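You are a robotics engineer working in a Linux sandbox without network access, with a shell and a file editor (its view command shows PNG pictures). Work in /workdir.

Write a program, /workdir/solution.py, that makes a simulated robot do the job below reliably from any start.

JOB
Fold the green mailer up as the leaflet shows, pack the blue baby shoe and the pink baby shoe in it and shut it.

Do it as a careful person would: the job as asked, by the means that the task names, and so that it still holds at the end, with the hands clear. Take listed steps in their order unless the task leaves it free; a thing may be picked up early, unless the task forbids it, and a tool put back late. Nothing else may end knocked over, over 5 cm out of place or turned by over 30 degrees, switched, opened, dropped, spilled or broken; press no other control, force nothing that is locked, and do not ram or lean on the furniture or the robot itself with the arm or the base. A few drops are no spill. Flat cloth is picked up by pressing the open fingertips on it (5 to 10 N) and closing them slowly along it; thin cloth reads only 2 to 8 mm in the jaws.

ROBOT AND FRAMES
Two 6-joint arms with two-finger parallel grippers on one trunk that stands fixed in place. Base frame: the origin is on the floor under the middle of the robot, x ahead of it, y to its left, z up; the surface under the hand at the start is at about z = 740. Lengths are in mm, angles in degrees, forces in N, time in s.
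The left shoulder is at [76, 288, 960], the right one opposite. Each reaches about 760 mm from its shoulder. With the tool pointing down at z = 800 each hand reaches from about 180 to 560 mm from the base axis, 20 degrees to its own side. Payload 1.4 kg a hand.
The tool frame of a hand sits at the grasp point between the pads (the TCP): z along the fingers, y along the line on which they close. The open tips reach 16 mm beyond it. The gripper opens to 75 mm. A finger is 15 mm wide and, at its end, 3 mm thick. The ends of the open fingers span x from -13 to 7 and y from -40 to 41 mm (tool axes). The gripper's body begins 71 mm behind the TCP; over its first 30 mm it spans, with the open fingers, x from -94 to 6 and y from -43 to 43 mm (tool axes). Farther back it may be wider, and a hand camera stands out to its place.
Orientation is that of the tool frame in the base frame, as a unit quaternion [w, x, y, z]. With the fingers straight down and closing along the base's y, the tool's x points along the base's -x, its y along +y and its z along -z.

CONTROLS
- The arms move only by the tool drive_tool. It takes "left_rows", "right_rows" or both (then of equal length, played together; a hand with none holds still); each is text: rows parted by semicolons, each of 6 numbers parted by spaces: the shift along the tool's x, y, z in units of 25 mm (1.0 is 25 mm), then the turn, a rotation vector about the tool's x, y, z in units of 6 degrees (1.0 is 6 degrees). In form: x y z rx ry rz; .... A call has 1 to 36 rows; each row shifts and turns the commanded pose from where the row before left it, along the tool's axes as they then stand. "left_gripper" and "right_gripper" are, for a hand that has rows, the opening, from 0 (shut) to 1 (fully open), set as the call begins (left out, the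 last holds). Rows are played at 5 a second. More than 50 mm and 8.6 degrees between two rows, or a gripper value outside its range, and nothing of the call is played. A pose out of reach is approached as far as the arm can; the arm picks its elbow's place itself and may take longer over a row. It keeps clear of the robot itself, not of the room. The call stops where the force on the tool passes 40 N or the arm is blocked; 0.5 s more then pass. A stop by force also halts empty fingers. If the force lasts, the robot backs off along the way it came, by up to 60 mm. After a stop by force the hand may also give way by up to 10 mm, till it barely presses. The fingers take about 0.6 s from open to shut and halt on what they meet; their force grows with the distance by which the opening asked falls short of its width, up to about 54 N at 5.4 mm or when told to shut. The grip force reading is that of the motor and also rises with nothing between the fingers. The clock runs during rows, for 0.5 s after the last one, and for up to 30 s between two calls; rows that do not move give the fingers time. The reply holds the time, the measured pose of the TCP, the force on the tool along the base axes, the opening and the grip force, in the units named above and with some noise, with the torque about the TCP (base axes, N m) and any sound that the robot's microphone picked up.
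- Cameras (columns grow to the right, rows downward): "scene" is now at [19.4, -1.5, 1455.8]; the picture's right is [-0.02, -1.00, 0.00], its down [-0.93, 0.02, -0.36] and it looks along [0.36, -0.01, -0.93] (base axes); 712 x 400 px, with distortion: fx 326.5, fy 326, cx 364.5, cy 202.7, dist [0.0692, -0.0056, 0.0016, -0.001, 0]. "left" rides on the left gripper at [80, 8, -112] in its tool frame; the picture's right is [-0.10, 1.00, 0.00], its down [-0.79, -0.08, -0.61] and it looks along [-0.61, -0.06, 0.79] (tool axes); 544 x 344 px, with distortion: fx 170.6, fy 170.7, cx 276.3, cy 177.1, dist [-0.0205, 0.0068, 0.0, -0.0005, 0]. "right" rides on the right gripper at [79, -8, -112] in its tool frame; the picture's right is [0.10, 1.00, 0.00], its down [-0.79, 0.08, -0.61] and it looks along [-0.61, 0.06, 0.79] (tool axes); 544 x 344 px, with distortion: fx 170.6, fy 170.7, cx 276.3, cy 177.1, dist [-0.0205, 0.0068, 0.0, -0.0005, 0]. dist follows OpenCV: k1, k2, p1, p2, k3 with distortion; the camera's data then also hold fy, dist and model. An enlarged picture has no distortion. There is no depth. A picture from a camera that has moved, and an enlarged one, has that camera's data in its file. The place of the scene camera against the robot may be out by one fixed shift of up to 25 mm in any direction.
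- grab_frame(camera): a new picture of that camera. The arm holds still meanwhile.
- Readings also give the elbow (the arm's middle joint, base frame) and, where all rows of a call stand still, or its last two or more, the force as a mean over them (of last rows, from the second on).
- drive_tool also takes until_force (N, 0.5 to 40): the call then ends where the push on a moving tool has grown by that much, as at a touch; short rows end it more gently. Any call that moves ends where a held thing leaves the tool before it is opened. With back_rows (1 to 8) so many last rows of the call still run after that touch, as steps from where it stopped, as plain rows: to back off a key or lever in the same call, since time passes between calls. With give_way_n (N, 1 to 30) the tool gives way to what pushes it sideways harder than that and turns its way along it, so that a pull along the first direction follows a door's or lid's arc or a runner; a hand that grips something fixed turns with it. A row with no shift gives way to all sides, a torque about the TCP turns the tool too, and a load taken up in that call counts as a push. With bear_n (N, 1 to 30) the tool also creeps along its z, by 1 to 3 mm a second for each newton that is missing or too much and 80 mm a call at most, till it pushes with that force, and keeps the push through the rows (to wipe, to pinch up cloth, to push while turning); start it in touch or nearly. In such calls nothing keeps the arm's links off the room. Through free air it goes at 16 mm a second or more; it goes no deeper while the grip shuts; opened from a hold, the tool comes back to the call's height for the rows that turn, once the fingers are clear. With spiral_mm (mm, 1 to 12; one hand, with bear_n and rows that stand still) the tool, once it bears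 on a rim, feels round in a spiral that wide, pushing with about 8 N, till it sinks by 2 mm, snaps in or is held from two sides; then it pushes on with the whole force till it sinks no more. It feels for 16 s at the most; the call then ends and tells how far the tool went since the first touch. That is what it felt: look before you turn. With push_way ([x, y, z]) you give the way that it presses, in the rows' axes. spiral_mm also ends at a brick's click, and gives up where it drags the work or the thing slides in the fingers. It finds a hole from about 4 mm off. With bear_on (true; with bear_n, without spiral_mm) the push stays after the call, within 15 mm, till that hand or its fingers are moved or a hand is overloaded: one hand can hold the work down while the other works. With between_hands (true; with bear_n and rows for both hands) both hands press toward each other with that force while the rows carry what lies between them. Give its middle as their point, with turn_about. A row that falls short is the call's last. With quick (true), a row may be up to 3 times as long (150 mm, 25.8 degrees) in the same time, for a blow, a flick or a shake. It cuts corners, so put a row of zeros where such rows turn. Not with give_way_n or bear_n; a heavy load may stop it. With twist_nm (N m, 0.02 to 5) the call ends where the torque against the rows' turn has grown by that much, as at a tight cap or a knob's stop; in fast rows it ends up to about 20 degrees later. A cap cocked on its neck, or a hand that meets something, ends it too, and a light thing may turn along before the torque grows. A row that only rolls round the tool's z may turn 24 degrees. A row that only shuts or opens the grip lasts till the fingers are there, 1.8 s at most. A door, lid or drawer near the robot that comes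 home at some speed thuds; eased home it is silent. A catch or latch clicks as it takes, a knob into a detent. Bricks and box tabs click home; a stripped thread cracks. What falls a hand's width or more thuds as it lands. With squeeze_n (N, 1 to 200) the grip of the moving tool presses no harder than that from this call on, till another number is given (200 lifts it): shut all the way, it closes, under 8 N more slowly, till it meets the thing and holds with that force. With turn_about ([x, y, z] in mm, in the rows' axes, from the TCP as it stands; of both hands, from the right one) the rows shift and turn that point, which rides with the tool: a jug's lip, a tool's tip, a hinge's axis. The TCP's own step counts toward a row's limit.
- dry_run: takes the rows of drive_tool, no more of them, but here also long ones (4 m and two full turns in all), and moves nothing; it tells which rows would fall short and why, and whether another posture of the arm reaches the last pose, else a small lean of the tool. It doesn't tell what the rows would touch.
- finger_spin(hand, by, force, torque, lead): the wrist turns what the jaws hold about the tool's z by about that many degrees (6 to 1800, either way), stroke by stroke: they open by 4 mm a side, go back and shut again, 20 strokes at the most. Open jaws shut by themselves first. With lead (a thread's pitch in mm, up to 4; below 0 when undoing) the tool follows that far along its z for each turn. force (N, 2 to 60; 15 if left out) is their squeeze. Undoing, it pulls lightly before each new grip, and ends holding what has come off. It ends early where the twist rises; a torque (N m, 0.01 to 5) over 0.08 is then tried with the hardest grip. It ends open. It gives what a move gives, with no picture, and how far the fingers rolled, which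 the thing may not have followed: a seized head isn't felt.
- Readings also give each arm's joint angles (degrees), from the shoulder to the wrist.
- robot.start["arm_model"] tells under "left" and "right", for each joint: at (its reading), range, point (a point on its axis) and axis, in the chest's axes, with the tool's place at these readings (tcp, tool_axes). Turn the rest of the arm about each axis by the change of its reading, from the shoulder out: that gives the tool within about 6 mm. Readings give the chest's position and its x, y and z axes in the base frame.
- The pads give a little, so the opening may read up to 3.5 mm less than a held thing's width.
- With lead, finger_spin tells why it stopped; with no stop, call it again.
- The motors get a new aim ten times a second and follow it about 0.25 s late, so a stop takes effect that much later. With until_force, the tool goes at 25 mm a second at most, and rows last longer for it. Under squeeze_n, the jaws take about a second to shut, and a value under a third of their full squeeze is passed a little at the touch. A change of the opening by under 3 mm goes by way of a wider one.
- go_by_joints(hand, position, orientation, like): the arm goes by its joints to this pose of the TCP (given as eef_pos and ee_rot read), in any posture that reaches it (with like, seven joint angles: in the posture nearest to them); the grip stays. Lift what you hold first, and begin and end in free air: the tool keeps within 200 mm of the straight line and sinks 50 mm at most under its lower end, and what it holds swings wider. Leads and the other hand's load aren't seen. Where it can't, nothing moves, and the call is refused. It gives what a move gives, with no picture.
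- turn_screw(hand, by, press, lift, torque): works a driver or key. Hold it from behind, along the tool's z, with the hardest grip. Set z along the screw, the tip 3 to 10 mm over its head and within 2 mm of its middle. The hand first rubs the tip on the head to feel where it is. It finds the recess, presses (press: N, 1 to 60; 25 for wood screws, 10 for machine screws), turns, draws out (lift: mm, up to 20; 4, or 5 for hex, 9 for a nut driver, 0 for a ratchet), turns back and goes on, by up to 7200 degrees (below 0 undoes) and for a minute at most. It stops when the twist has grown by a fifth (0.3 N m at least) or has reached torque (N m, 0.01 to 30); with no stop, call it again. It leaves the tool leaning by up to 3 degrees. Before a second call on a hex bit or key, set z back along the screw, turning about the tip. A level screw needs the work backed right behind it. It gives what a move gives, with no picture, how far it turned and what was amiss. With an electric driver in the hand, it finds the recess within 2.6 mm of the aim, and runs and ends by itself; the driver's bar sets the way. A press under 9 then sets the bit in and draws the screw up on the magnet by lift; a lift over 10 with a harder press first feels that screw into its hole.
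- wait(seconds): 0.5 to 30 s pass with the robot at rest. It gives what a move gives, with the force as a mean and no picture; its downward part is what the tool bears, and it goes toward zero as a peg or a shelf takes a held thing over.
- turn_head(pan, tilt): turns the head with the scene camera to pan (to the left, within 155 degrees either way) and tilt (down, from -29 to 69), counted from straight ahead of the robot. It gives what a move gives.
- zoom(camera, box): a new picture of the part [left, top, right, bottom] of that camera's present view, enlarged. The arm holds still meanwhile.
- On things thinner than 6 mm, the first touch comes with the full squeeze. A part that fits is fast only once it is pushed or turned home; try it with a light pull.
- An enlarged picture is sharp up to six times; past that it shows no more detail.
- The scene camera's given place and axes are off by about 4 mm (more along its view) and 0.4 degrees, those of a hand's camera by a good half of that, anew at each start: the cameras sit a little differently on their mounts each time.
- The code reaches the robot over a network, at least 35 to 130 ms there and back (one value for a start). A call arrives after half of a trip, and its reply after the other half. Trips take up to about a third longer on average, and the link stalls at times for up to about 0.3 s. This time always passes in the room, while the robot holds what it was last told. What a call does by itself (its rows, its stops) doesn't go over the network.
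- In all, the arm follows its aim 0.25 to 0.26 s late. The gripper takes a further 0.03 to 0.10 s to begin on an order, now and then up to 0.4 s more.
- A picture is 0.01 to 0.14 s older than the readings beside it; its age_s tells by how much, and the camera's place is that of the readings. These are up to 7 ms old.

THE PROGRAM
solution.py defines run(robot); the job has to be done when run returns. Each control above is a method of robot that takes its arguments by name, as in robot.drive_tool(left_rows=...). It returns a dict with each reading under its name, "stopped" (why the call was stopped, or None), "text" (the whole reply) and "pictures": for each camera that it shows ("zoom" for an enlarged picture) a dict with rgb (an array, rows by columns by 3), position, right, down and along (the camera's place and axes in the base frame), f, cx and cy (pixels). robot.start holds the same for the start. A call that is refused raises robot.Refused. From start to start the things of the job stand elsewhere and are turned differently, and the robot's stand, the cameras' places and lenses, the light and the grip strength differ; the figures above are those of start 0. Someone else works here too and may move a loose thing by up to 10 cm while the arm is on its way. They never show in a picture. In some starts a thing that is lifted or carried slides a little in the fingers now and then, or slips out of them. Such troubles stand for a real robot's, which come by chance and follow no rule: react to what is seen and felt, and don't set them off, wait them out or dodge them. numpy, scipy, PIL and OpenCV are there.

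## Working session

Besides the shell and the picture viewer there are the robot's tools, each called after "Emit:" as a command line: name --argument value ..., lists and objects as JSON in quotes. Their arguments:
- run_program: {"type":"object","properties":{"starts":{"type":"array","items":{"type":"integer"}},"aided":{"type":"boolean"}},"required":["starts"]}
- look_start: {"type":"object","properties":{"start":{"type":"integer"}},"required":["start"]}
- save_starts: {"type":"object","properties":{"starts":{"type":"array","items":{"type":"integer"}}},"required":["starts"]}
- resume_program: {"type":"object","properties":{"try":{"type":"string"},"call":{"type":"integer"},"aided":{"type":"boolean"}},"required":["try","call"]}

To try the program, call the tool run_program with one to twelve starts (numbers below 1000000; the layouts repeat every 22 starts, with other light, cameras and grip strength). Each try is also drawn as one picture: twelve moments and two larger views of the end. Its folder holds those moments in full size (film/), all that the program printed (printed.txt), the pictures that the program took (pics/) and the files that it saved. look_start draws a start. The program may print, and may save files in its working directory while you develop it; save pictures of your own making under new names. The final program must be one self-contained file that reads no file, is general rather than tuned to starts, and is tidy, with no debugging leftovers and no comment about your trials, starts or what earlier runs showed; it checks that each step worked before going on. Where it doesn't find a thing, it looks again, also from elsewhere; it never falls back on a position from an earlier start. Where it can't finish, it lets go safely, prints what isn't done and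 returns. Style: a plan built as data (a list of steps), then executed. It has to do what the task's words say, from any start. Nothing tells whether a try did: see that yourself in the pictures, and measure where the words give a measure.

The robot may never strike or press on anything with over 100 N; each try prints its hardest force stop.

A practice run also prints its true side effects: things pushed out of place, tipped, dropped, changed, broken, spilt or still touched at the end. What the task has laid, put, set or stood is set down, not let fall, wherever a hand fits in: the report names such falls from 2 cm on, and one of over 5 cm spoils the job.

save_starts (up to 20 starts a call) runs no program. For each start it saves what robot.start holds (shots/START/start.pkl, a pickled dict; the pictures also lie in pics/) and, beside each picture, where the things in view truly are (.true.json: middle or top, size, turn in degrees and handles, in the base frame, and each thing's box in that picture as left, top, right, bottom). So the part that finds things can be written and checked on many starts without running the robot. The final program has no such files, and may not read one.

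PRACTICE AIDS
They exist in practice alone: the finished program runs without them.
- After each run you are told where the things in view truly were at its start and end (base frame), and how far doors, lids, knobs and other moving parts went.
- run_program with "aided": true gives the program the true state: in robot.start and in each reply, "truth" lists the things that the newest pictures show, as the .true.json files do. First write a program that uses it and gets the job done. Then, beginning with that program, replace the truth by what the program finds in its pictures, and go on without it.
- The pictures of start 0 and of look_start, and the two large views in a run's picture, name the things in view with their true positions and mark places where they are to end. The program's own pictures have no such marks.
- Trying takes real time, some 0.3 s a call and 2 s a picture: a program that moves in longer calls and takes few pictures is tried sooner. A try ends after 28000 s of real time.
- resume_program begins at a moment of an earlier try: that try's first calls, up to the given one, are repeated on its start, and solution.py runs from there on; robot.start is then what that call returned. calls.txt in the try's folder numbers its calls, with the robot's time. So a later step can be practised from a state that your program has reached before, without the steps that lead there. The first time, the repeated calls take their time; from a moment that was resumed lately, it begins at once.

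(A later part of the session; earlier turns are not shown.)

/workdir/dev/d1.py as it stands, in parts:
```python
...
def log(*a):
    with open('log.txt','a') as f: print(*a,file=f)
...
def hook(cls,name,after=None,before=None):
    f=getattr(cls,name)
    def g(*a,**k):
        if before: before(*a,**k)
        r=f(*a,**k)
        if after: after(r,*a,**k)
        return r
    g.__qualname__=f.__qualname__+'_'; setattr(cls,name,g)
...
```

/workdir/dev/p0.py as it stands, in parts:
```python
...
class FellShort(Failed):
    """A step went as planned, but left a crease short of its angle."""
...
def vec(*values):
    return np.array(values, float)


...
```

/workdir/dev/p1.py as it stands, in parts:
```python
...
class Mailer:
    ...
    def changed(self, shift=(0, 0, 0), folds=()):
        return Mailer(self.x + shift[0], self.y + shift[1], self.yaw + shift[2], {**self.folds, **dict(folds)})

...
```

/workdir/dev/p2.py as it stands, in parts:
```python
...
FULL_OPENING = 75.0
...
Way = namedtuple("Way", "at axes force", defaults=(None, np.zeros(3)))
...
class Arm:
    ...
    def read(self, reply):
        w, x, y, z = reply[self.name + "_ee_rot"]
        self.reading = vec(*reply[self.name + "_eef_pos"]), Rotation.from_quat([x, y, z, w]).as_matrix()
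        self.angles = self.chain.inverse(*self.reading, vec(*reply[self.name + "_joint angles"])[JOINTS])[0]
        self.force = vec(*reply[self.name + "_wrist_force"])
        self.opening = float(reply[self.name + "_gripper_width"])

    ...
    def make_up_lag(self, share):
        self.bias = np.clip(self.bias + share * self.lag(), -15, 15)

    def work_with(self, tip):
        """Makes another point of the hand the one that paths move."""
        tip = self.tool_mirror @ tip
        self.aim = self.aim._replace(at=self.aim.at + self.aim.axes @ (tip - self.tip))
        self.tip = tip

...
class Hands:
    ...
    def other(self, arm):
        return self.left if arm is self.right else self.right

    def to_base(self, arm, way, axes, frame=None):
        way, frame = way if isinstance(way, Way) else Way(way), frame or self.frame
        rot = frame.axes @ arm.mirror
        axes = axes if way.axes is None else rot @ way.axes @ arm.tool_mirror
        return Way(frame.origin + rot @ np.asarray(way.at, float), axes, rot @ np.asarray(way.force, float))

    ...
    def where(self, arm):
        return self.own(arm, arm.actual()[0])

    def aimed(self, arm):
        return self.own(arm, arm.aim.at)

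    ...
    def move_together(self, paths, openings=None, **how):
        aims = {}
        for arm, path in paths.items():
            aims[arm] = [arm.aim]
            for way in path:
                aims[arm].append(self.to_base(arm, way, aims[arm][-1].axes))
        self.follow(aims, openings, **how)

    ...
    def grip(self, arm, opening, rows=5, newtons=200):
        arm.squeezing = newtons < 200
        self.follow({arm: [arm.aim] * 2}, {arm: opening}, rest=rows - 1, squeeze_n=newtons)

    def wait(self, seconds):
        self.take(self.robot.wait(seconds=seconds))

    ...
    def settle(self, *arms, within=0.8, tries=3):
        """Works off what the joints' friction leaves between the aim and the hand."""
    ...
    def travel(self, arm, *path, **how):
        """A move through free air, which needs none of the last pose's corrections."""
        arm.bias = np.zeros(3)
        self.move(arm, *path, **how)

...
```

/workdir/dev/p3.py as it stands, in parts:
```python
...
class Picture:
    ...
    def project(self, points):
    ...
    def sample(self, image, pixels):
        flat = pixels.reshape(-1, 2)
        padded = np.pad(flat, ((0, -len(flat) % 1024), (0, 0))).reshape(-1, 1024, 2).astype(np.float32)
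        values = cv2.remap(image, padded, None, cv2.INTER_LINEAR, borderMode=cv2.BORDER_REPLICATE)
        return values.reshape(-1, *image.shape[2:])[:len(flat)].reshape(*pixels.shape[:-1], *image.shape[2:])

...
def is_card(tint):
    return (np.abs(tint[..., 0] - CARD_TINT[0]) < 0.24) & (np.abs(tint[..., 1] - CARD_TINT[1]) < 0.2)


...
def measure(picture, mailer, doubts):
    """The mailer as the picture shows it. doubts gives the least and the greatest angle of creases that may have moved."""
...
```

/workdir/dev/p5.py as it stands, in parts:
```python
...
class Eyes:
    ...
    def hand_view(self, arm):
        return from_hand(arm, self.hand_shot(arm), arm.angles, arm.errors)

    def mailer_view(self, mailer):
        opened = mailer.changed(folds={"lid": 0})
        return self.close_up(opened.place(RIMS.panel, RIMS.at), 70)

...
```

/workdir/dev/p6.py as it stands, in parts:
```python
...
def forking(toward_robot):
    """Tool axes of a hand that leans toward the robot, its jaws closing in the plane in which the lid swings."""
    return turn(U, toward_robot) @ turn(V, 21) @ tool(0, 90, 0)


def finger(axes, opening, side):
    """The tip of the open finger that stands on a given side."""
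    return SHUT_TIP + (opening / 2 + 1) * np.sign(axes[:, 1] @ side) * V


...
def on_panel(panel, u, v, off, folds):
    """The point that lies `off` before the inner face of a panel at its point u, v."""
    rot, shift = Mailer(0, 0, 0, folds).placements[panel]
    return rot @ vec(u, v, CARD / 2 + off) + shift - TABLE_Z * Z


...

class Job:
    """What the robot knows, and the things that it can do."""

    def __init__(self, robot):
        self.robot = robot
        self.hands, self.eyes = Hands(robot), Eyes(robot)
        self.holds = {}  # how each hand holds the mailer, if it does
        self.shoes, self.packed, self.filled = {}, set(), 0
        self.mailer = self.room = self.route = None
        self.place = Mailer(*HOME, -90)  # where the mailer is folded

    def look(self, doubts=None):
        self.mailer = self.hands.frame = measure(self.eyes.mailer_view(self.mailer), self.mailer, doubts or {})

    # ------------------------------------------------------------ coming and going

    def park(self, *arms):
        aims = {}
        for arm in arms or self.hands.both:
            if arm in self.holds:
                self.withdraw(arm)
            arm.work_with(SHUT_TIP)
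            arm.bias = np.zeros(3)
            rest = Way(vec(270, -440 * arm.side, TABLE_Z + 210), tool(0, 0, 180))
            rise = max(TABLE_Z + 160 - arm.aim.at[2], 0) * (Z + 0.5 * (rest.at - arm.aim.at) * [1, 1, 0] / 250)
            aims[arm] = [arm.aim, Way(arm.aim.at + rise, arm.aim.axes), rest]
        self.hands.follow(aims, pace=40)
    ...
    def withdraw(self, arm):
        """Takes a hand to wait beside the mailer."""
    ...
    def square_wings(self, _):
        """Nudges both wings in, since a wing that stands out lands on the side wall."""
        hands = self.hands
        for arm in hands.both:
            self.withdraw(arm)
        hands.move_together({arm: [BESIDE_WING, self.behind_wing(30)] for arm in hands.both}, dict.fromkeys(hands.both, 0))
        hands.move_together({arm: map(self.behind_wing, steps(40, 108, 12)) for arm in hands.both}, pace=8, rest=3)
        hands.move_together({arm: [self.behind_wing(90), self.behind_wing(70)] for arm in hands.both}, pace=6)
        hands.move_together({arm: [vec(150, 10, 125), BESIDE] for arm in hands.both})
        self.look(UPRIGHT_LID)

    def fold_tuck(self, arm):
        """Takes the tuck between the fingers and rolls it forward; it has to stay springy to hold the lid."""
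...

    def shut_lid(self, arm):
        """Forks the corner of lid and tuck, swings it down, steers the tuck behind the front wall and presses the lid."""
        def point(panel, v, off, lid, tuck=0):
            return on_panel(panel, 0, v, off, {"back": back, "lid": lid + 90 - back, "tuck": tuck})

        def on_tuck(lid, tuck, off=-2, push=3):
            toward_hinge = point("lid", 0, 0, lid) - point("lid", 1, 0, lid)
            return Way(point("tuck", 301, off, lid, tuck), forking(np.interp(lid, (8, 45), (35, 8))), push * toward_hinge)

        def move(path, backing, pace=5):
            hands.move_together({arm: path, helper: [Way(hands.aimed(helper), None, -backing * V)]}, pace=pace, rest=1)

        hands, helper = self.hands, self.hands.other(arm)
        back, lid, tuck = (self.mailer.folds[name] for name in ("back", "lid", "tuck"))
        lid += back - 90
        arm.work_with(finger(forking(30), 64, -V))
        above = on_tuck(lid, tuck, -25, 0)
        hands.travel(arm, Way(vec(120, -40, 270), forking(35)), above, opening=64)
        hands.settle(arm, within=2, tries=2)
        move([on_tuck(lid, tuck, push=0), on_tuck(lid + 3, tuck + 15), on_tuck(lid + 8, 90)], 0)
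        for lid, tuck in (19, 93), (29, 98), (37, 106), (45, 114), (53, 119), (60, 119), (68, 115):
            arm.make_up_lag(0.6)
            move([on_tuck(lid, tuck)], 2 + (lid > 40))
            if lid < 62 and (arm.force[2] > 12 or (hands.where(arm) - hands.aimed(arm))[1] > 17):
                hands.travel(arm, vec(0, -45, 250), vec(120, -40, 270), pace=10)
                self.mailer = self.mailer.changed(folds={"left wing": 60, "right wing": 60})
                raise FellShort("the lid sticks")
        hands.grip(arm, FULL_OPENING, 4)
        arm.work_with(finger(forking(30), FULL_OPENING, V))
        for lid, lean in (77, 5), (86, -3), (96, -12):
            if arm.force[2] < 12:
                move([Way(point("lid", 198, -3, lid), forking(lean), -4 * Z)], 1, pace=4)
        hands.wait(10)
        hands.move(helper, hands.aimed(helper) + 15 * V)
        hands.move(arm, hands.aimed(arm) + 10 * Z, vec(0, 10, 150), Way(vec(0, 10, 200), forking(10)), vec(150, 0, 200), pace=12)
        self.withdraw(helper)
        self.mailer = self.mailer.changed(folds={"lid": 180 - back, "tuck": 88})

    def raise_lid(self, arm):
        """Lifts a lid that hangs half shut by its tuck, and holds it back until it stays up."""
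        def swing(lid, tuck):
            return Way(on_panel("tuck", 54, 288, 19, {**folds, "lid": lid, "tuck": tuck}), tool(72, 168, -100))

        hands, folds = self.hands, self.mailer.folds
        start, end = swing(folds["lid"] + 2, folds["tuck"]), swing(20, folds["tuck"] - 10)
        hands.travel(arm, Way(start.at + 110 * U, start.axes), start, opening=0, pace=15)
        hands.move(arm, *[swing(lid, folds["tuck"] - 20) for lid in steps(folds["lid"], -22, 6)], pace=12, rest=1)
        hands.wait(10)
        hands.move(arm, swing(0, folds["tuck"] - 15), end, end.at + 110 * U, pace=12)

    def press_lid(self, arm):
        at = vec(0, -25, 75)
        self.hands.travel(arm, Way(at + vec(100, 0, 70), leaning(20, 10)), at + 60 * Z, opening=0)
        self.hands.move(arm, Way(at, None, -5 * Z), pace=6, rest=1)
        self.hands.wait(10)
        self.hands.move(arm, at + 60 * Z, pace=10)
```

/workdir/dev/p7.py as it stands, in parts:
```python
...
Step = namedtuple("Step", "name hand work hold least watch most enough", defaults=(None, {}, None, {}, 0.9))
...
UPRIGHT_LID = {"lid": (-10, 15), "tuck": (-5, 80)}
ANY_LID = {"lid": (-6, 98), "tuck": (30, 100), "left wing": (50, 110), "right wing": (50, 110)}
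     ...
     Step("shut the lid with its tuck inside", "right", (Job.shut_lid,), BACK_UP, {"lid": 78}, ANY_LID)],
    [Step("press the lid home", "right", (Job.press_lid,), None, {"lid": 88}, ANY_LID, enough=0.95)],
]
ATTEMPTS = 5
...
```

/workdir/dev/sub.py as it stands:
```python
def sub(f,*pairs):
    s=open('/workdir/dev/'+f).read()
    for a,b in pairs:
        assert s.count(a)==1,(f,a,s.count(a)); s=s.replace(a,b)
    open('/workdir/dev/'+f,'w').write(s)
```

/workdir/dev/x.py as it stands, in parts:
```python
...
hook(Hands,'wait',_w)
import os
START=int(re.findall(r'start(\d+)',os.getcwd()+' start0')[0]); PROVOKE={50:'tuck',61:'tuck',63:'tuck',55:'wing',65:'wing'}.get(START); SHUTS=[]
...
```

```bash
cd /workdir/dev; cat p3.py; sed -n '/^class Eyes/,/^class Room/p' p5.py
```

```text
# ---------------------------------------------------------------- pictures

CARD_TINT = vec(0.63, -0.06)  # log(green / red) and log(green / blue) of the card, less those of the table
Edges = namedtuple("Edges", "panel at pixels normals")


class Picture:
    """A picture with its camera's place (base frame)."""

    def __init__(self, shot, wood=None):
        self.rgb = shot["rgb"].astype(np.float32)
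        self.eye = vec(*shot["position"])
        self.axes = Rotation.from_matrix(np.array([shot["right"], shot["down"], shot["along"]], float).T).as_matrix()
        self.focal = vec(shot["f"], shot.get("fy") or shot["f"])
        self.centre = vec(shot["cx"], shot["cy"])
        self.dist = np.zeros(5) if shot.get("dist") is None else vec(*shot["dist"])
        self.size = vec(*self.rgb.shape[1::-1])
        self.logs = np.log(cv2.GaussianBlur(self.rgb, (0, 0), 0.8) + 4)
        tint = self.logs[..., [1]] - self.logs[..., [0, 2]]
        woody = (tint[..., 0] < -0.08) & (tint[..., 1] > 0.15) & (tint[..., 1] < 0.6)
        self.wood = np.median(tint[woody], 0) if woody.mean() > 0.05 else vec(-0.2, 0.32) if wood is None else wood
        self.tint = (tint - self.wood).astype(np.float32)
        self.card = is_card(self.tint[::2, ::2])
        self.green = cv2.GaussianBlur(self.rgb[..., 1] - float(np.exp(self.wood[0])) * self.rgb[..., 0], (0, 0), 0.6)

    def project(self, points):
        local = (points - self.eye) @ self.axes
        depth = np.maximum(local[..., 2], 1e-3)
        x, y = np.clip(local[..., 0] / depth, -2.5, 2.5), np.clip(local[..., 1] / depth, -2.5, 2.5)
        k1, k2, p1, p2, k3 = self.dist
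        r2 = x * x + y * y
        k = 1 + r2 * (k1 + r2 * (k2 + r2 * k3))
        bent = [x * k + 2 * p1 * x * y + p2 * (r2 + 2 * x * x), y * k + p1 * (r2 + 2 * y * y) + 2 * p2 * x * y]
        return self.centre + self.focal * np.stack(bent, -1)

    def shows(self, pixels, margin=2):
        return ((pixels > margin) & (pixels < self.size - 1 - margin)).all(-1)

    def sample(self, image, pixels):
        flat = pixels.reshape(-1, 2)
        padded = np.pad(flat, ((0, -len(flat) % 1024), (0, 0))).reshape(-1, 1024, 2).astype(np.float32)
        values = cv2.remap(image, padded, None, cv2.INTER_LINEAR, borderMode=cv2.BORDER_REPLICATE)
        return values.reshape(-1, *image.shape[2:])[:len(flat)].reshape(*pixels.shape[:-1], *image.shape[2:])

    def seen_from(self, eye, axes):
        moved = copy(self)
        moved.eye, moved.axes = eye, axes
        return moved

    def across(self, mailer, rim):
        """Where rim points show, the direction across the rim in the picture, and the pixels that a mm makes there."""
        at, ahead, beyond = (mailer.place(rim.panel, rim.at + step) for step in (0, rim.along, rim.out))
        pixels = self.project(at)
        normal = (self.project(ahead) - pixels)[:, ::-1] * [1, -1]
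        normal /= np.linalg.norm(normal, axis=1)[:, None] + 1e-9
        normal *= np.where(((self.project(beyond) - pixels) * normal).sum(1) < 0, -1, 1)[:, None]
        return pixels, normal, self.focal[0] / np.maximum((at - self.eye) @ self.axes[:, 2], 100)

    def find_edges(self, mailer, rim, reach):
        """Seeks, across each rim point and up to `reach` mm off, where card ends and table begins."""
        pixels, normal, scale = self.across(mailer, rim)
        span = int(reach * scale.max(initial=0)) + 4
        offsets = np.arange(-span, span + 0.1, 0.5)
        probes = pixels[:, None] + normal[:, None] * offsets[:, None]
        green, tint = self.sample(self.green, probes), self.sample(self.tint, probes)
        edge = is_card(tint[:, :-12]) & is_table(tint[:, 12:]) & self.shows(probes[:, :-12]) & self.shows(probes[:, 12:])
        edge &= np.abs(offsets[6:-6]) < reach * scale[:, None] + 1
        first = ((green[:, 4:-8] - green[:, 8:-4] + 1) * edge).argmax(1)
        rows = np.arange(len(pixels))
        slope = green[rows[:, None], first[:, None] + np.arange(13)]
        level = (slope[:, 0] + slope[:, -1]) / 2
        last = np.clip((slope < level[:, None]).argmax(1), 1, 12)
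        high, low = slope[rows, last - 1], slope[rows, last]
        offset = offsets[first] + 0.5 * (last - 1 + np.clip((high - level) / np.maximum(high - low, 1e-6), 0, 1))
        found = Edges(rim.panel, rim.at, pixels + normal * offset[:, None], normal / scale[:, None])
        return select(found, edge[rows, first])

    def misses(self, mailer, edges):
        """How many mm the mailer's rims lie off the edges that were found for them."""
        return ((self.project(mailer.place(edges.panel, edges.at)) - edges.pixels) * edges.normals).sum(1)

    def agreement(self, mailer):
        """How much edge and card the mailer explains in the picture, less what it wrongly expects."""
        pixels, normal, scale = self.across(mailer, mailer.edges(self.eye))
        probes = pixels[:, None] + normal[:, None] * vec(-2.2, -1.2, 0, 1.2, 2.2)[:, None]
        tint, light = self.sample(self.tint, probes), self.sample(self.logs, probes)[..., 1]
        change = np.hypot(1.5 * (tint[:, :3, 0] - tint[:, 2:, 0]), light[:, :3] - light[:, 2:]) * [0.8, 1, 0.9]
        gain = np.tanh(change.max(1) / 0.3) * is_card(tint).any(1) - 0.35 * (is_card(tint) | is_table(tint)).all(1)
        crowd = np.maximum(1 - cdist(pixels, pixels) / (5 * np.median(scale)), 0).sum(1)
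        within = self.project(mailer.place(RIMS.panel, RIMS.at - 6 * RIMS.out))
        return ((gain * self.shows(pixels) / crowd).sum() - 0.7 * is_table(self.sample(self.tint, within)).sum()
                + self.card_covered(mailer, carried_by("back")) / np.median(scale) ** 2 / 200)

    def card_covered(self, mailer, names):
        """How many pixels of the card's colour the base and the named panels cover."""
        mask = np.zeros(self.card.shape, np.uint8)
        for name in ("base", *names):
            rot, shift = mailer.placements[name]
            cv2.fillPoly(mask, [(self.project(PANELS[name].outline @ rot.T + shift) * 8).astype(np.int32)], 1, shift=4)
        return 4 * np.count_nonzero(mask & self.card)


def is_card(tint):
    return (np.abs(tint[..., 0] - CARD_TINT[0]) < 0.24) & (np.abs(tint[..., 1] - CARD_TINT[1]) < 0.2)


def is_table(tint):
    return (np.abs(tint[..., 0]) < 0.11) & (np.abs(tint[..., 1]) < 0.14)


def fit(scenes, spreads, reaches, names=PANELS, start=0):
    """The values, each within about its spread, for which the mailers lie best on the edges in their pictures.

    scenes(values) gives pairs of a picture and a mailer.
    """
    def misses(scaled):
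        found = np.concatenate([picture.misses(mailer, seen)
                                for (picture, mailer), seen in zip(scenes(scaled * spreads), edges)]) / tolerance
        return np.r_[0.6 * np.sign(found) * np.sqrt(np.log1p(found ** 2)), scaled]

    scaled = start / spreads
    for reach in reaches:
        tolerance = max(reach / 4, 1.5)
        edges = [picture.find_edges(mailer, mailer.outline(picture.eye, names), reach)
                 for picture, mailer in scenes(scaled * spreads)]
        scaled = least_squares(misses, scaled, method="lm", ftol=2e-3, max_nfev=8 * len(scaled) + 8).x
    return scaled * spreads


class TopView:
    """The table as a picture shows it, laid out on a grid of the base frame."""
    CELL = 4.0
    XS, YS = np.arange(40, 1000, CELL), np.arange(-800, 800, CELL)
    POINTS = np.stack(np.meshgrid(XS, YS, [TABLE_Z], indexing="ij"), -1)[:, :, 0]

    def __init__(self, picture):
        pixels = picture.project(self.POINTS)
        self.eye = picture.eye
        self.seen = picture.shows(pixels)
        self.tint = picture.sample(picture.tint, pixels)
        self.card, self.table = is_card(self.tint) & self.seen, is_table(self.tint) & self.seen

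    @classmethod
    def stamp(cls, mailer, eye=vec(0, 0, 1e6), half=125):
        """What the mailer hides of the table from an eye, as a mask around the cell of its origin."""
        mask = np.zeros((2 * half + 1,) * 2, np.uint8)
        for name, (rot, shift) in mailer.placements.items():
            rays = PANELS[name].outline @ rot.T + shift - eye
            corners = (eye + rays * (TABLE_Z - eye[2]) / rays[:, 2:] - mailer.origin)[:, 1::-1] / cls.CELL + half
            cv2.fillPoly(mask, [np.round(corners * 16).astype(np.int32)], 1, shift=4)
        return mask

    @staticmethod
    def overlap(field, stamp):
        return cv2.filter2D(field.astype(np.float32), -1, stamp.astype(np.float32), borderType=cv2.BORDER_CONSTANT)

    def find(self, mailer, turns, within):
        """The mailer, shifted and turned so that it covers most card and least table."""
        field, best = self.card * 1.0 - self.table, (-np.inf,)
        far = np.linalg.norm(self.POINTS - mailer.origin, axis=-1) > within
        for swing in turns:
            scores = self.overlap(field, self.stamp(mailer.changed((0, 0, swing)), self.eye))
            scores[far] = -np.inf
            i, j = np.unravel_index(scores.argmax(), scores.shape)
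            best = max(best, (scores[i, j], self.XS[i] - mailer.x, self.YS[j] - mailer.y, swing))
        return mailer.changed(best[1:])


def measure(picture, mailer, doubts):
    """The mailer as the picture shows it. doubts gives the least and the greatest angle of creases that may have moved."""
    def scan(mailer, name):
        length = np.ptp(np.vstack([PANELS[part].outline for part in carried_by(name)]) @ PANELS[name].out)
        options = [mailer.changed(folds={name: angle}) for angle in steps(*doubts[name], 190 / length)]
        if name == "lid" and "back" in doubts:
            options += [option.changed(folds={"back": mailer.folds["back"] - 0.72 * (option.folds[name] - mailer.folds[name])})
                        for option in options]
        if name == "lid" and "tuck" in doubts:
            options += [option.changed(folds={"tuck": 50}) for option in options]
        if name.endswith("outer"):
            rest = name.replace("outer", "top"), name.replace("outer", "inner")
            options += [option.changed(folds=zip(rest, (43, 65) if option.folds[name] > 35 else (0, 18))) for option in options]
        return max([mailer] + options, key=lambda option: picture.agreement(option) + (option is mailer))

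    def settle(mailer, reaches, names):
        def moved(values):
            return mailer.changed(values[:3], {name: mailer.folds[name] + more for name, more in zip(loose, values[3:])})
        loose = [name for name in names if name in doubts or name == "back"]
        return moved(fit(lambda values: [(picture, moved(values))], vec(20, 20, 6, *[1.5] * len(loose)), reaches, names))

    def refine(mailer):
        for _ in range(2):
            for name in doubts:
                mailer = scan(mailer, name)
            mailer = settle(mailer, (5, 3), PANELS)
        return mailer

    sure = set(PANELS) - {part for name in doubts for part in carried_by(name)}
    here, there = (settle(start, (20, 10, 5), sure)
                   for start in (mailer, TopView(picture).find(mailer, range(-12, 13, 4), 120)))
    if np.linalg.norm(here.origin - there.origin) < 10:
        return refine(max(here, there, key=picture.agreement))
    return max(refine(here), refine(there), key=picture.agreement)
class Eyes:
    """Takes the pictures. Places count as the scene camera sees them, once its height is set right."""

    def __init__(self, robot):
        self.robot = robot
        self.lift = 0.0
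        self.wide = self.wood = None

    def from_head(self, shot):
        picture = Picture(shot, self.wood)
        return picture.seen_from(picture.eye + self.lift * Z, picture.axes)

    def overview(self):
        self.wide = self.from_head(self.robot.grab_frame(camera="scene")["pictures"]["scene"])
        self.wood = self.wide.wood
        return self.wide

    def close_up(self, points, margin):
        pixels = self.wide.project(np.vstack([points + margin * vec(x, y, 0) for x in (-1, 1) for y in (-1, 1)]))
        box = np.clip([pixels.min(0), pixels.max(0)], 0, self.wide.size).astype(int).ravel().tolist()
        return self.from_head(self.robot.zoom(camera="scene", box=box)["pictures"]["zoom"])

    def hand_shot(self, arm):
        return Picture(self.robot.zoom(camera=arm.name, box=[40, 0, 504, 293])["pictures"]["zoom"])

    def hand_view(self, arm):
        return from_hand(arm, self.hand_shot(arm), arm.angles, arm.errors)

    def mailer_view(self, mailer):
        opened = mailer.changed(folds={"lid": 0})
        return self.close_up(opened.place(RIMS.panel, RIMS.at), 70)

    def find_blank(self):
        """Finds the flat blank anywhere on the table, and sets the camera's height by the blank's size."""
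        def scenes(values):
            return [(picture.seen_from(picture.eye + values[3] * Z, picture.axes), rough.changed(values[:3]))]

        rough = TopView(self.overview()).find(Mailer(450, 0, 0), range(-180, 180, 6), 400)
        picture = self.mailer_view(rough)
        values = fit(scenes, vec(20, 20, 6, 20), (25, 12, 6, 3))
        [(placed, blank)] = scenes(values)
        outline = blank.outline(placed.eye)
        if len(placed.find_edges(blank, outline, 3).at) < 0.45 * len(outline.at):
            raise Failed("the flat mailer is not in view")
        self.lift += values[3]
        return blank

    def find_shoes(self, picture):
        """The shoes on the table by colour: sought in a wide picture, then each looked at closely."""
        found = {}
        for spot in shoe_spots(picture):
            shoe = len(found) < 2 and fit_shoe(self.close_up(spot[None], 120), spot)
            if shoe:
                found.setdefault(shoe.colour, shoe)
        return found


# ---------------------------------------------------------------- room on the table

MIDDLE = 65 * V  # the point of the blank that it takes least room to turn about
HOME = vec(398, 10)  # where both arms reach the mailer best
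# Outlines in the mailer frame: where the hands come down to a shoe's height, and where they go at all.
LOW_ZONE = vec((250, -215), (325, -155), (360, -60), (355, 10), (300, 150), (90, 335), (-90, 335), (-310, 285),
               (-310, 130), (-355, 10), (-360, -60), (-325, -155), (-250, -215))
HIGH_ZONE = vec((400, -100), (380, 100), (260, 135), (140, 230), (72, 320))


def along_outline(corners, pitch=12):
    return np.vstack([np.linspace(a, b, int(np.linalg.norm(b - a) / pitch) + 2) for a, b in zip(corners, corners[1:])])


def pose_of(mailer):
    return vec(*(mailer.origin + mailer.axes @ MIDDLE)[:2], mailer.yaw)


def blank_at(pose):
    return Mailer(*(pose[:2] - (turn(Z, pose[2]) @ MIDDLE)[:2]), pose[2])


def shoe_axis(shoe):
    return shoe.at + np.outer([-33, 0, 33], turn(Z, shoe.heading) @ U)


class Room:
```

```bash
cd /workdir/dev; cp p6.py p6_092.bak; cp p7.py p7_092.bak; cp x.py x_092.bak
cat > e1.py <<'EOF'
from sub import sub
import re
s=open('p6.py').read()
a=s.index("    def shut_lid(self, arm):"); b=s.index("    def raise_lid(self, arm):")
new='''    def shut_lid(self, arm):
        """Forks the corner of lid and tuck, swings it down, steers the tuck behind the front wall and presses the lid."""
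        def point(panel, v, off, lid, tuck=0):
            return on_panel(panel, 0, v, off, {"back": back, "lid": lid + 90 - back, "tuck": tuck})

        def on_tuck(lid, tuck, v=298, off=-1, push=3):
            toward_hinge = point("lid", 0, 0, lid) - point("lid", 1, 0, lid)
            return Way(point("tuck", v, off, lid, tuck), forking(np.interp(lid, (8, 30), (35, 17))), push * toward_hinge)

        def move(*path, backing=0, opening=None):
            hands.move_together({arm: path, helper: [Way(hands.aimed(helper), None, -backing * V)]},
                                opening and {arm: opening}, pace=5, rest=1)

        def check_free():
            if arm.force[2] > 12 or (hands.where(arm) - hands.aimed(arm))[1] > 17:
                hands.travel(arm, on_tuck(5, 60, off=-30, push=0), vec(120, 30, 270), opening=FULL_OPENING, pace=10)
                self.mailer = self.mailer.changed(folds={"left wing": 60, "right wing": 60})
                raise FellShort("the lid sticks")

        hands, helper, folds = self.hands, self.hands.other(arm), self.mailer.folds
        back, lid, tuck = folds["back"], folds["lid"] + folds["back"] - 90, folds["tuck"]
        arm.work_with(finger(forking(30), 64, -V))
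        hands.travel(arm, Way(vec(120, -40, 270), forking(35)), on_tuck(lid, tuck, 294, -25, 0), opening=64)
        hands.settle(arm, within=2, tries=2)
        move(on_tuck(lid, tuck, 294, push=0), on_tuck(lid + 3, tuck + 15, 295), on_tuck(lid + 8, 90))
        back = max(back, 88)
        for lid, tuck in (19, 93), (31, 96):
            arm.make_up_lag(0.6)
            move(on_tuck(lid, tuck), backing=2)
            check_free()
        hands.grip(arm, 44, 2)
        for lid, opening, lean, v, backing in LID_SWING:
            arm.make_up_lag(0.6 * (lid < 70))
            arm.work_with(finger(forking(30), opening, V))
            move(Way(point("lid", v, -2, lid), forking(lean), -4 * Z), backing=backing, opening=opening)
            if lid < 60:
                check_free()
            elif 70 < lid < 90 and arm.force[2] > 9:  # the tuck stands on a shoe: eased, it springs to the front wall
                arm.bias = np.zeros(3)
                move(hands.where(arm) + 5 * Z)
        hands.wait(10)
        hands.move(helper, hands.aimed(helper) + 15 * V)
        hands.move(arm, hands.aimed(arm) + 10 * Z, vec(0, 10, 150), Way(vec(0, 10, 200), forking(10)), vec(150, 0, 200), pace=12)
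        self.withdraw(helper)
        self.mailer = self.mailer.changed(folds={"back": back, "lid": 180 - back, "tuck": 88})

'''
s=s[:a]+new+s[b:]
s=s[:s.index("\n    def press_lid")]
open('p6.py','w').write(s)
sub('p6.py',
('''        self.look(UPRIGHT_LID)

    def fold_tuck''','''        self.look({"lid": UPRIGHT_LID["lid"]})

    def fold_tuck'''),
('''

class Job:''','''
# Each row: the lid's angle; the opening and the lean of the jaws astride its corner, which set the tuck's angle; the v of the
# lid at which the rear finger lies; the force with which the other hand backs the box.
LID_SWING = ((40, 44, 17, 229, 2), (47, 44, 17, 220, 2), (53, 44, 17, 213, 2), (58, 48, 17, 210, 1), (63, 52, 15, 207, 1),
             (68, 58, 12, 204, 0), (72, 66, 8, 199, 0), (77, 75, 4, 196, 0), (86, 75, -3, 198, 0), (96, 75, -12, 198, 0))


class Job:'''),
('''    def look(self, doubts=None):
        self.mailer = self.hands.frame = measure(self.eyes.mailer_view(self.mailer), self.mailer, doubts or {})
''','''    def look(self, doubts=None):
        if doubts is ANY_LID:
            lid, doubts = self.lid_from_aside(self.hands.right), None
            self.mailer = self.mailer.changed(folds={"lid": lid, "tuck": 88 if lid > 75 else 55})
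        self.mailer = self.hands.frame = measure(self.eyes.mailer_view(self.mailer), self.mailer, doubts or {})

    def lid_from_aside(self, arm):
        """The lid's angle: where a hand's camera begins to see card along the arc of the lid's far edge."""
        self.withdraw(arm)
        picture, angles = self.eyes.hand_view(arm), np.arange(-15, 101)
        arc = [self.hands.to_base(arm, on_panel("lid", -74, 245, -1, {**self.mailer.folds, "lid": angle}), None).at
               for angle in angles]
        covered = is_card(picture.sample(picture.tint, picture.project(np.array(arc))))
        return angles[np.cumsum(1 - 2 * covered).argmax()]
'''))
sub('p7.py',('''    [Step("press the lid home", "right", (Job.press_lid,), None, {"lid": 88}, ANY_LID, enough=0.95)],
''',''))
s=open('x.py').read(); s=s[:s.index('import os')]+'''hook(Job,'lid_from_aside',lambda r,j,a: log('  lid aside',r))
'''
open('x.py','w').write(s)
EOF
python3 e1.py; cat build.py; cat d0.py | head -120; grep -n "def tool" -A12 p0.py
```

```text
#!/usr/bin/env python3
# build.py final | build.py LAST [run stage] : dev build (extra hooks in x.py)
import sys,glob,zlib,base64,subprocess,os
src=''.join(open(f'/workdir/dev/p{k}.py').read() for k in range(8))
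if sys.argv[1]!='final':
    r='None'
    if len(sys.argv)>2:
        run,name=sys.argv[2:4]; fs=sorted(glob.glob(f'/workdir/runs/{run}*/ck_{name}_*.pkl')); assert len(fs)==1,fs
        f=fs[0]; n=int(f[:-4].split('_')[-1]); r=repr((name,n,base64.b64encode(zlib.compress(open(f,'rb').read())).decode()))
        print('try',f.split('/')[-2],'call',n)
    src+=open('/workdir/dev/d1.py').read()+open('/workdir/dev/x.py').read()+f'\nLAST={sys.argv[1]}\nRESUME={r}\n'
open('/workdir/solution.py','w').write(src)
subprocess.run('python3 -m py_compile /workdir/solution.py; python3 -m pyflakes /workdir/solution.py 2>/dev/null',shell=True)


# ---- dev hooks
import pickle, io, base64, zlib, traceback
np.set_printoptions(precision=1, suppress=True, linewidth=200)
class Tap:
    def __init__(s, robot, n=0): s.r=robot; s.n=n; s.start=robot.start; s.Refused=robot.Refused; s.last=robot.start; s.truth=robot.start.get('truth',[])
    def __getattr__(s,name):
        f=getattr(s.r,name)
        def call(**k):
            r=f(**k); s.n+=1; s.last=r
            if r.get('truth') and r.get('pictures'): s.truth=r['truth']
            return r
        return call
class Pk(pickle.Pickler):
    def persistent_id(s,o):
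        if isinstance(o,Tap): return 'robot'
        if isinstance(o,type) and globals().get(o.__name__) is o and not o.__module__.startswith(('numpy','scipy')): return o.__name__
def ck(job,name):
    with open(f'ck_{name}_{job.robot.n}.pkl','wb') as f: Pk(f).dump(job)
def unck(robot):
    tap=Tap(robot,RESUME[1])
    class Up(pickle.Unpickler):
        def persistent_load(s,k): return tap if k=='robot' else globals()[k]
    return Up(io.BytesIO(zlib.decompress(base64.b64decode(RESUME[2])))).load()
def short(n):
    n=n.replace('green mailer ','').replace(' wall','').replace('lid wing','wing')
    return n
def abbr(n): 
    w=n.split(); return ''.join(x[0].upper() for x in w[:-1])+w[-1][:3]
def truth_mailer(job):
    m=job.hands.frame.changed()
    for t in job.robot.truth:
        if t['name']=='green mailer': m.x,m.y,m.yaw=*t['centre'][:2],t['yaw']; m.tilt=t['tilt']
        elif 'now' in t:
            n=short(t['name']); n='tuck' if 'tuck' in n else n
            if n in m.folds: m.folds[n]=t['now']
    return m
def shot(job,cam='scene',at=(0,40,60),half=170,say='',follow=True):
    h=job.hands
    if cam=='scene':
        if not hasattr(job,'dev_scene'):
            p=Picture(job.robot.grab_frame(camera='scene')['pictures']['scene']); p.rgb=p.logs=p.tint=p.green=None; job.dev_scene=p
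        c=job.dev_scene.project(h.frame.origin+h.frame.axes@vec(*at)); r=half*0.42
        job.robot.zoom(camera='scene',box=[int(max(0,c[0]-r*1.5)),int(max(0,c[1]-r)),int(min(712,c[0]+r*1.5)),int(min(400,c[1]+r))])
    else: job.robot.zoom(camera=cam,box=[72,0,472,253])
    m=truth_mailer(job)
    seen=[('tuck' if 'tuck' in t['name'] else short(t['name']),t['now']) for t in job.robot.truth if 'now' in t]
    print(' [%d]'%job.robot.n,say,'%.0f,%.0f,%.0f'%(m.x,m.y,m.yaw),'tilt%s'%m.tilt if getattr(m,'tilt',0) else '',' '.join('%s=%.0f'%(abbr(n),a) for n,a in sorted(seen) if abs(a-job.__dict__.setdefault('dev_last',{}).get(n,0))>0.7 and not job.dev_last.update({n:a})),h.heard); h.heard=''
    if follow: h.frame=m
    else: h.frame.folds=m.folds
def st(job,arm,say=''):
    h=job.hands; print('  ',say,arm.name[0],'aim',h.aimed(arm),'err',h.where(arm)-h.aimed(arm),'F',h.felt(arm),'w%.0f'%arm.opening)
def run(robot):
    job=unck(robot) if RESUME else Job(Tap(robot))
    try: experiment(job,RESUME[0] if RESUME else None)
    except Failed as e:
        print('FAILED',e,[f.name+':%d'%f.lineno for f in traceback.extract_tb(e.__traceback__)][2:-1])
        for a in job.hands.both: st(job,a)
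        shot(job)
def dry(job,pairs):
    """pairs: list of {arm:(at,axes,tip)}; returns verdict for going there one after the other"""
    h=job.hands; rows={a:[] for a in h.both}; cur={a:a.told for a in h.both}
    for pair in pairs:
        for a in h.both:
            at,axes=cur[a]
            if a in pair:
                w=h.to_base(a,Way(pair[a][0],pair[a][1]),None); tip=a.tool_mirror@(pair[a][2] if len(pair[a])>2 else SHUT_TIP); cur[a]=(w.at-w.axes@tip,w.axes)
            rows[a].append(np.r_[axes.T@(cur[a][0]-at)/25,np.degrees(rotvec(axes.T@cur[a][1]))/6])
    r=job.robot.dry_run(**{a.name+'_rows':';'.join(' '.join('%.4f'%x for x in row) for row in p) for a,p in rows.items()})
    return r['text']
79:def tool(lean, toward, camera):
80-    """Tool axes: the fingers lean from straight down toward one azimuth, the camera stands toward another."""
81-    return turn([sin(toward), -cos(toward), 0], lean) @ grip_axes(-Z, vec(cos(camera), sin(camera), 0))
82-
83-
84-def steps(first, last, pitch):
85-    return np.linspace(first, last, int(np.ceil(abs(last - first) / pitch)) + 1)
86-
```

```bash
cd /workdir/dev; python3 - <<'EOF'
from sub import sub
sub('p6.py',('''                hands.travel(arm, on_tuck(5, 60, off=-30, push=0), vec(120, 30, 270), opening=FULL_OPENING, pace=10)
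''','''                hands.travel(arm, Way(hands.where(arm) + 10 * Z, forking(42)), vec(0, -65, 255), vec(120, -40, 270),
                             opening=FULL_OPENING, pace=10)
'''))
EOF
cat d1.py | head -90; ./build.py None 089_start52 17
```

```text
# ---- dev hooks
import pickle, io, base64, zlib, traceback, time
np.set_printoptions(precision=1, suppress=True, linewidth=200)
class Tap:
    def __init__(s, robot, n=0): s.r=robot; s.n=n; s.start=robot.start; s.Refused=robot.Refused; s.t=0; s.truth={t['name']:t for t in robot.start.get('truth',[])}; s.fresh=set()
    def __getattr__(s,name):
        f=getattr(s.r,name)
        def call(**k):
            r=f(**k); s.n+=1; s.t=r.get('time',s.t)
            if r.get('truth') and r.get('pictures'): s.truth.update({t['name']:t for t in r['truth']}); s.fresh={t['name'] for t in r['truth']}
            return r
        return call
class Pk(pickle.Pickler):
    def persistent_id(s,o):
        if isinstance(o,Tap): return 'robot'
        if isinstance(o,np.ndarray) and o.size>50000 and o.dtype==np.float32: return 'None'
        if isinstance(o,type) and globals().get(o.__name__) is o and not o.__module__.startswith(('numpy','scipy')): return o.__name__
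        if callable(o) and getattr(o,'__qualname__','').startswith('Job.'): return o.__qualname__
def ck(job,name):
    with open(f'ck_{name}_{job.robot.n}.pkl','wb') as f: Pk(f).dump(job)
def unck(robot):
    tap=Tap(robot,RESUME[1])
    class Up(pickle.Unpickler):
        def persistent_load(s,k): return tap if k=='robot' else eval(k)
    job=Up(io.BytesIO(zlib.decompress(base64.b64decode(RESUME[2])))).load()
    job.__dict__.setdefault('place',blank_at(job.route[-1]) if job.route is not None else Mailer(*HOME,-90))
    job.packed=set(job.packed); job.__dict__.setdefault('filled',0)
    for a,h in job.holds.items(): job.holds[a]=next(s.hold for st in PLAN for s in st if s.hold and repr(s.hold)==repr(h))
    return job
def short(n):
    n=n.replace('green mailer ','').replace(' wall','').replace('lid wing','wing')
    return 'tuck' if 'tuck' in n else n
def abbr(n):
    w=n.split(); return ''.join(x[0].upper() for x in w[:-1])+w[-1][:3]
def log(*a):
    with open('log.txt','a') as f: print(*a,file=f)
def state(job,watch=()):
    m=job.mailer; T=job.robot.truth; t=T.get('green mailer'); s='[%d %.0fs]'%(job.robot.n,job.robot.t)
    if m: s+=' %.0f,%.0f,%.0f'%(m.x,m.y,m.yaw)
    if m and t: s+=' d(%.0f,%.0f,%.0f)'%(m.x-t['centre'][0],m.y-t['centre'][1],wrap(m.yaw-t['yaw']))+(' tilt%s'%t['tilt'] if t.get('tilt') else '')
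    true={short(k):v['now'] for k,v in T.items() if 'now' in v}; last=job.__dict__.setdefault('dev_last',{})
    for n in (m.folds if m else ()):
        pair=(m.folds[n],true.get(n,m.folds[n]))
        if np.abs(np.subtract(pair,last.get(n,(0,0)))).max()>2.5: last[n]=pair; s+=' %s=%.0f/%.0f'%(abbr(n),*pair)
    return s
def st(job,arm,say=''):
    h=job.hands; log('    [%d]'%job.robot.n,say,arm.name[0],'aim',h.aimed(arm),'err',h.where(arm)-h.aimed(arm),'F',h.felt(arm),'w%.0f'%arm.opening)
def peek(job,say=''):
    job.eyes.mailer_view(job.mailer); log('    peek',say,state(job))
def hook(cls,name,after=None,before=None):
    f=getattr(cls,name)
    def g(*a,**k):
        if before: before(*a,**k)
        r=f(*a,**k)
        if after: after(r,*a,**k)
        return r
    g.__qualname__=f.__qualname__+'_'; setattr(cls,name,g)
_carry_out=carry_out
def carry_out(job,step):
    n0=job.robot.n
    try: _carry_out(job,step)
    except Failed as e:
        log('  FAILED',step.name,'::',str(e)[:150],[f.name+':%d'%f.lineno for f in traceback.extract_tb(e.__traceback__)][2:-1],state(job))
        if not isinstance(e,FellShort):
            for a in job.hands.both: st(job,a)
            if job.mailer: peek(job)
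        raise
    if step.work[0].__name__!='centre' or job.robot.n>n0: log(step.name[:34],state(job))
_arm_errors=arm_errors
def arm_errors(arm,s,b):
    r=_arm_errors(arm,s,b); arm.dev_fit=np.array(r[1]); return r
hook(Arm,'allow_for',lambda r,a,e: log('  errors',e,'misfit',a.dev_fit))
hook(Room,'route',lambda r,s,b,g,sh: log('  front',s.front,'left',s.left,'route',r.round().tolist(),'gap',round(s.gap(s.swept(r))),[(x.colour,x.at[:2].round().tolist(),round(x.heading)) for x in sh]))
hook(Job,'stroke',lambda r,j,g: log('  stroke',g,pose_of(j.mailer)))
hook(Job,'pick_up',lambda r,j,a,c: (log('  picked',r.at,round(r.heading),j.robot.truth.get(c+' baby shoe',{}).get('centre')),st(j,a)))
hook(Job,'set_down',lambda r,j,a,f: log('  set down',a.aim.at))
def run(robot):
    job=unck(robot) if RESUME else Job(Tap(robot))
    first=int(RESUME[0]) if RESUME else 0; DEVJOB.append(job)
    globals().get('prepare',lambda j:0)(job)
    for number,stage in list(enumerate(PLAN))[first:LAST]:
        if not run_stage(job,stage):
            print('gave up at',number)
            if not(KEEP_GOING and number>=15): break
        ck(job,number+1)
    else:
        if LAST is not None: return
    job.clear_hands()
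try 089_start52 call 514
```

Emit:
resume_program --try "089_start52" --call 514 --aided true

```text
start 52: the program ran to its end; ended at 1211 s after 127 calls; force stops 0; side effects: none; picture: runs/093_start52/film.png
truly, at the start (base frame, mm): green mailer middle [413.0, 106.0, 741.0], turned -52.0 degrees; blue baby shoe middle [447.0, 395.0, 768.0], turned 67.0 degrees; green mailer inside top [416.0, 108.0, 743.0], turned -52.0 degrees; pink baby shoe middle [417.0, -343.0, 768.0], turned -26.0 degrees; green mailer left outer wall middle [335.0, 203.0, 741.0], turned to 0.0 degrees (shut 90.0, open 0.0); green mailer left wall top middle [310.0, 235.0, 741.0], turned to 0.0 degrees (shut 90.0, open 0.0); green mailer left inner wall middle [286.0, 265.0, 741.0], turned to 0.0 degrees (shut 90.0, open 0.0); green mailer right front ear middle [406.0, -45.0, 741.0], turned to -0.0 degrees (shut 90.0, open 0.0); green mailer left back ear middle [420.0, 256.0, 741.0], turned to 0.0 degrees (shut 90.0, open 0.0); green mailer left front ear middle [264.0, 133.0, 741.0], turned to -0.0 degrees (shut 90.0, open 0.0); green mailer front wall middle [334.0, 43.0, 741.0], turned to 0.0 degrees (shut 90.0, open 0.0); green mailer back wall middle [492.0, 168.0, 741.0], turned to -0.0 degrees (shut 90.0, open 0.0); green mailer right outer wall middle [491.0, 8.0, 741.0], turned to 0.0 degrees (shut 90.0, open 0.0); green mailer left lid wing middle [504.0, 312.0, 741.0], turned to 0.0 degrees (shut 90.0, open 0.0); green mailer right wall top middle [515.0, -24.0, 741.0], turned to 0.0 degrees (shut 90.0, open 0.0); green mailer right inner wall middle [540.0, -54.0, 741.0], turned to 0.0 degrees (shut 90.0, open 0.0)
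truly, at the end (base frame, mm): green mailer middle [398.0, 88.0, 741.0], turned -89.0 degrees; blue baby shoe middle [426.0, 90.0, 771.0], turned -88.0 degrees; pink baby shoe middle [373.0, 87.0, 771.0], turned 89.0 degrees; yellow duster middle [305.0, -550.0, 757.0]; green mailer left wall top middle [396.0, 174.0, 815.0], turned to 77.2 degrees (shut 90.0, open 0.0); green mailer left front ear middle [359.0, 173.0, 779.0], turned to 89.6 degrees (shut 90.0, open 0.0); green mailer left outer wall middle [396.0, 177.0, 778.0], turned to 89.7 degrees (shut 90.0, open 0.0); green mailer left lid wing middle [401.0, 165.0, 790.0], turned to 89.9 degrees (shut 90.0, open 0.0); green mailer left inner wall middle [397.0, 170.0, 780.0], turned to 102.1 degrees (shut 90.0, open 0.0); leaflet middle [639.0, -348.0, 873.0], turned -83.0 degrees; green mailer tuck flap middle [339.0, 87.0, 787.0], turned to 87.5 degrees (shut 90.0, open 0.0); green mailer lid middle [404.0, 88.0, 817.0], turned to 91.0 degrees (shut 90.0, open 0.0); green mailer front wall middle [332.0, 87.0, 778.0], turned to 86.1 degrees (shut 90.0, open 0.0); green mailer back wall middle [465.0, 90.0, 778.0], turned to 86.4 degrees (shut 90.0, open 0.0)
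truly, parts that move: green mailer left outer wall turns from 90 (shut) to 0 (open) degrees: 0 at the start, 0 to 90 on the way, 89.7 at the end; green mailer left wall top turns from 90 (shut) to 0 (open) degrees: 0 at the start, 0 to 79.2 on the way, 77.2 at the end; green mailer left inner wall turns from 90 (shut) to 0 (open) degrees: 0 at the start, 0 to 102.1 on the way, 102.1 at the end; green mailer right front ear turns from 90 (shut) to 0 (open) degrees: -0 at the start, -0 to 90 on the way, 89.6 at the end; green mailer left back ear turns from 90 (shut) to 0 (open) degrees: 0 at the start, 0 to 0 on the way, 0 at the end; green mailer left front ear turns from 90 (shut) to 0 (open) degrees: -0 at the start, -0 to 89.6 on the way, 89.6 at the end; green mailer front wall turns from 90 (shut) to 0 (open) degrees: 0 at the start, 0 to 86.6 on the way, 86.1 at the end; green mailer back wall turns from 90 (shut) to 0 (open) degrees: -0 at the start, -0 to 86.6 on the way, 86.4 at the end
```

```bash
cd /workdir/dev; cat ../runs/093_start52/log.txt | cut -c1-200; ./ll.py 093_start52; ls ../runs/093_start52/pics | tail -6; cat roll.py
```

```text
    peek held [530 1005s] 380,89,-88 d(-10,7,1) lid=-1/-8 Lwin=0/151
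fold the left wing [535 1013s] 383,89,-89 d(-7,7,0) lid=-1/-1 Lwin=90/90
    peek held [550 1054s] 384,90,-89 d(-8,7,-1) lid=-1/-8 Rwin=0/153 Rtop=90/74 Rinn=85/105
fold the right wing [555 1062s] 385,90,-89 d(-7,7,0) lid=-1/-1 Rwin=98/153
fold the tuck [581 1122s] 386,90,-87 d(-8,6,-0) tuc=49/0 Rwin=98/92
square the wings [586 1136s] 386,90,-88 d(-8,6,-1) lid=3/-0
  lid aside 88
shut the lid with its tuck inside [635 1203s] 390,95,-89 d(-8,7,-0) lid=88/91 tuc=88/88
== 093_start52
595 b84 L0 T47 w90/nan dx0 tip(41,245) aim(67,238) e(4,4) Fz-2 d45 off21
599 b84 L12 T88 w90/92 dx0 tip(-7,191) aim(19,193) e(-0,-2) Fz4 d40 off-2
601 b86 L18 T87 w90/92 dx0 tip(-26,180) aim(-10,176) e(8,5) Fz1 d42 off-3
603 b87 L33 T91 w90/92 dx0 tip(-51,146) aim(-29,156) e(3,0) Fz2 d40 off-4
606 b87 L53 T85 w90/92 dx1 tip(-73,106) aim(8,146) e(-12,-10) Fz3 d-4 off-27
608 b87 L55 T89 w90/92 dx2 tip(-71,98) aim(6,132) e(-8,-2) Fz5 d-2 off-31
610 b87 L60 T96 w90/92 dx2 tip(-66,82) aim(6,122) e(-6,-0) Fz5 d2 off-38
612 b87 L63 T100 w90/92 dx4 tip(-62,73) aim(4,114) e(-0,-1) Fz3 d7 off-44
614 b87 L65 T97 w90/92 dx4 tip(-65,70) aim(4,108) e(2,2) Fz3 d5 off-48
616 b86 L67 T97 w90/92 dx5 tip(-63,67) aim(4,101) e(6,3) Fz3 d8 off-51
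618 b86 L68 T97 w90/92 dx4 tip(-63,65) aim(7,95) e(9,5) Fz5 d8 off-60
620 b86 L66 T97 w90/92 dx4 tip(-64,70) aim(8,89) e(15,8) Fz6 d10 off-67
622 b86 L77 T95 w90/92 dx4 tip(-63,45) aim(4,80) e(16,7) Fz3 d8 off-69
624 b86 L91 T88 w90/92 dx4 tip(-60,14) aim(4,69) e(13,5) Fz2 d-0 off-68
627 b86 L91 T88 w90/92 dx4 tip(-60,14) aim(4,69) e(13,5) Fz2 d-0 off-68
629 b86 L91 T88 w90/92 dx4 tip(-60,14) aim(0,200) e(11,6) Fz1 d-131 off-50
690_zoom.json
690_zoom.png
695_zoom.json
695_zoom.png
696_zoom.json
696_zoom.png
import re,glob,sys,numpy as np
for run in sorted(glob.glob('/workdir/runs/'+sys.argv[1])):
    L=open(run+'/trace.txt').readlines()
    for i,l in enumerate(L):
        if 'seat' in l.split()[2] and 'seat' not in L[i-1].split()[2]:
            P=lambda l,k:[np.array(x.split(),float) for x in re.findall(r'\[([^\]]*)\]',l.split('|')[k])[:4]]
            k=1 if abs(P(l,1)[0][2]-27.4)<1 else 2
            W=lambda l:re.findall(r' w(\d+)',l.split('|')[k])[0]
            print(run[-2:],'lr'[k-1],' | '.join('%d,%d F%d,%d w%s'%(*P(x,k)[1][::2].round(),*P(x,k)[2][::2].round(),W(x)) for x in (L[i-7],L[i-5],L[i-3],L[i-1],L[i],L[i+1])),P(L[i+2],k)[3].astype(int))
```

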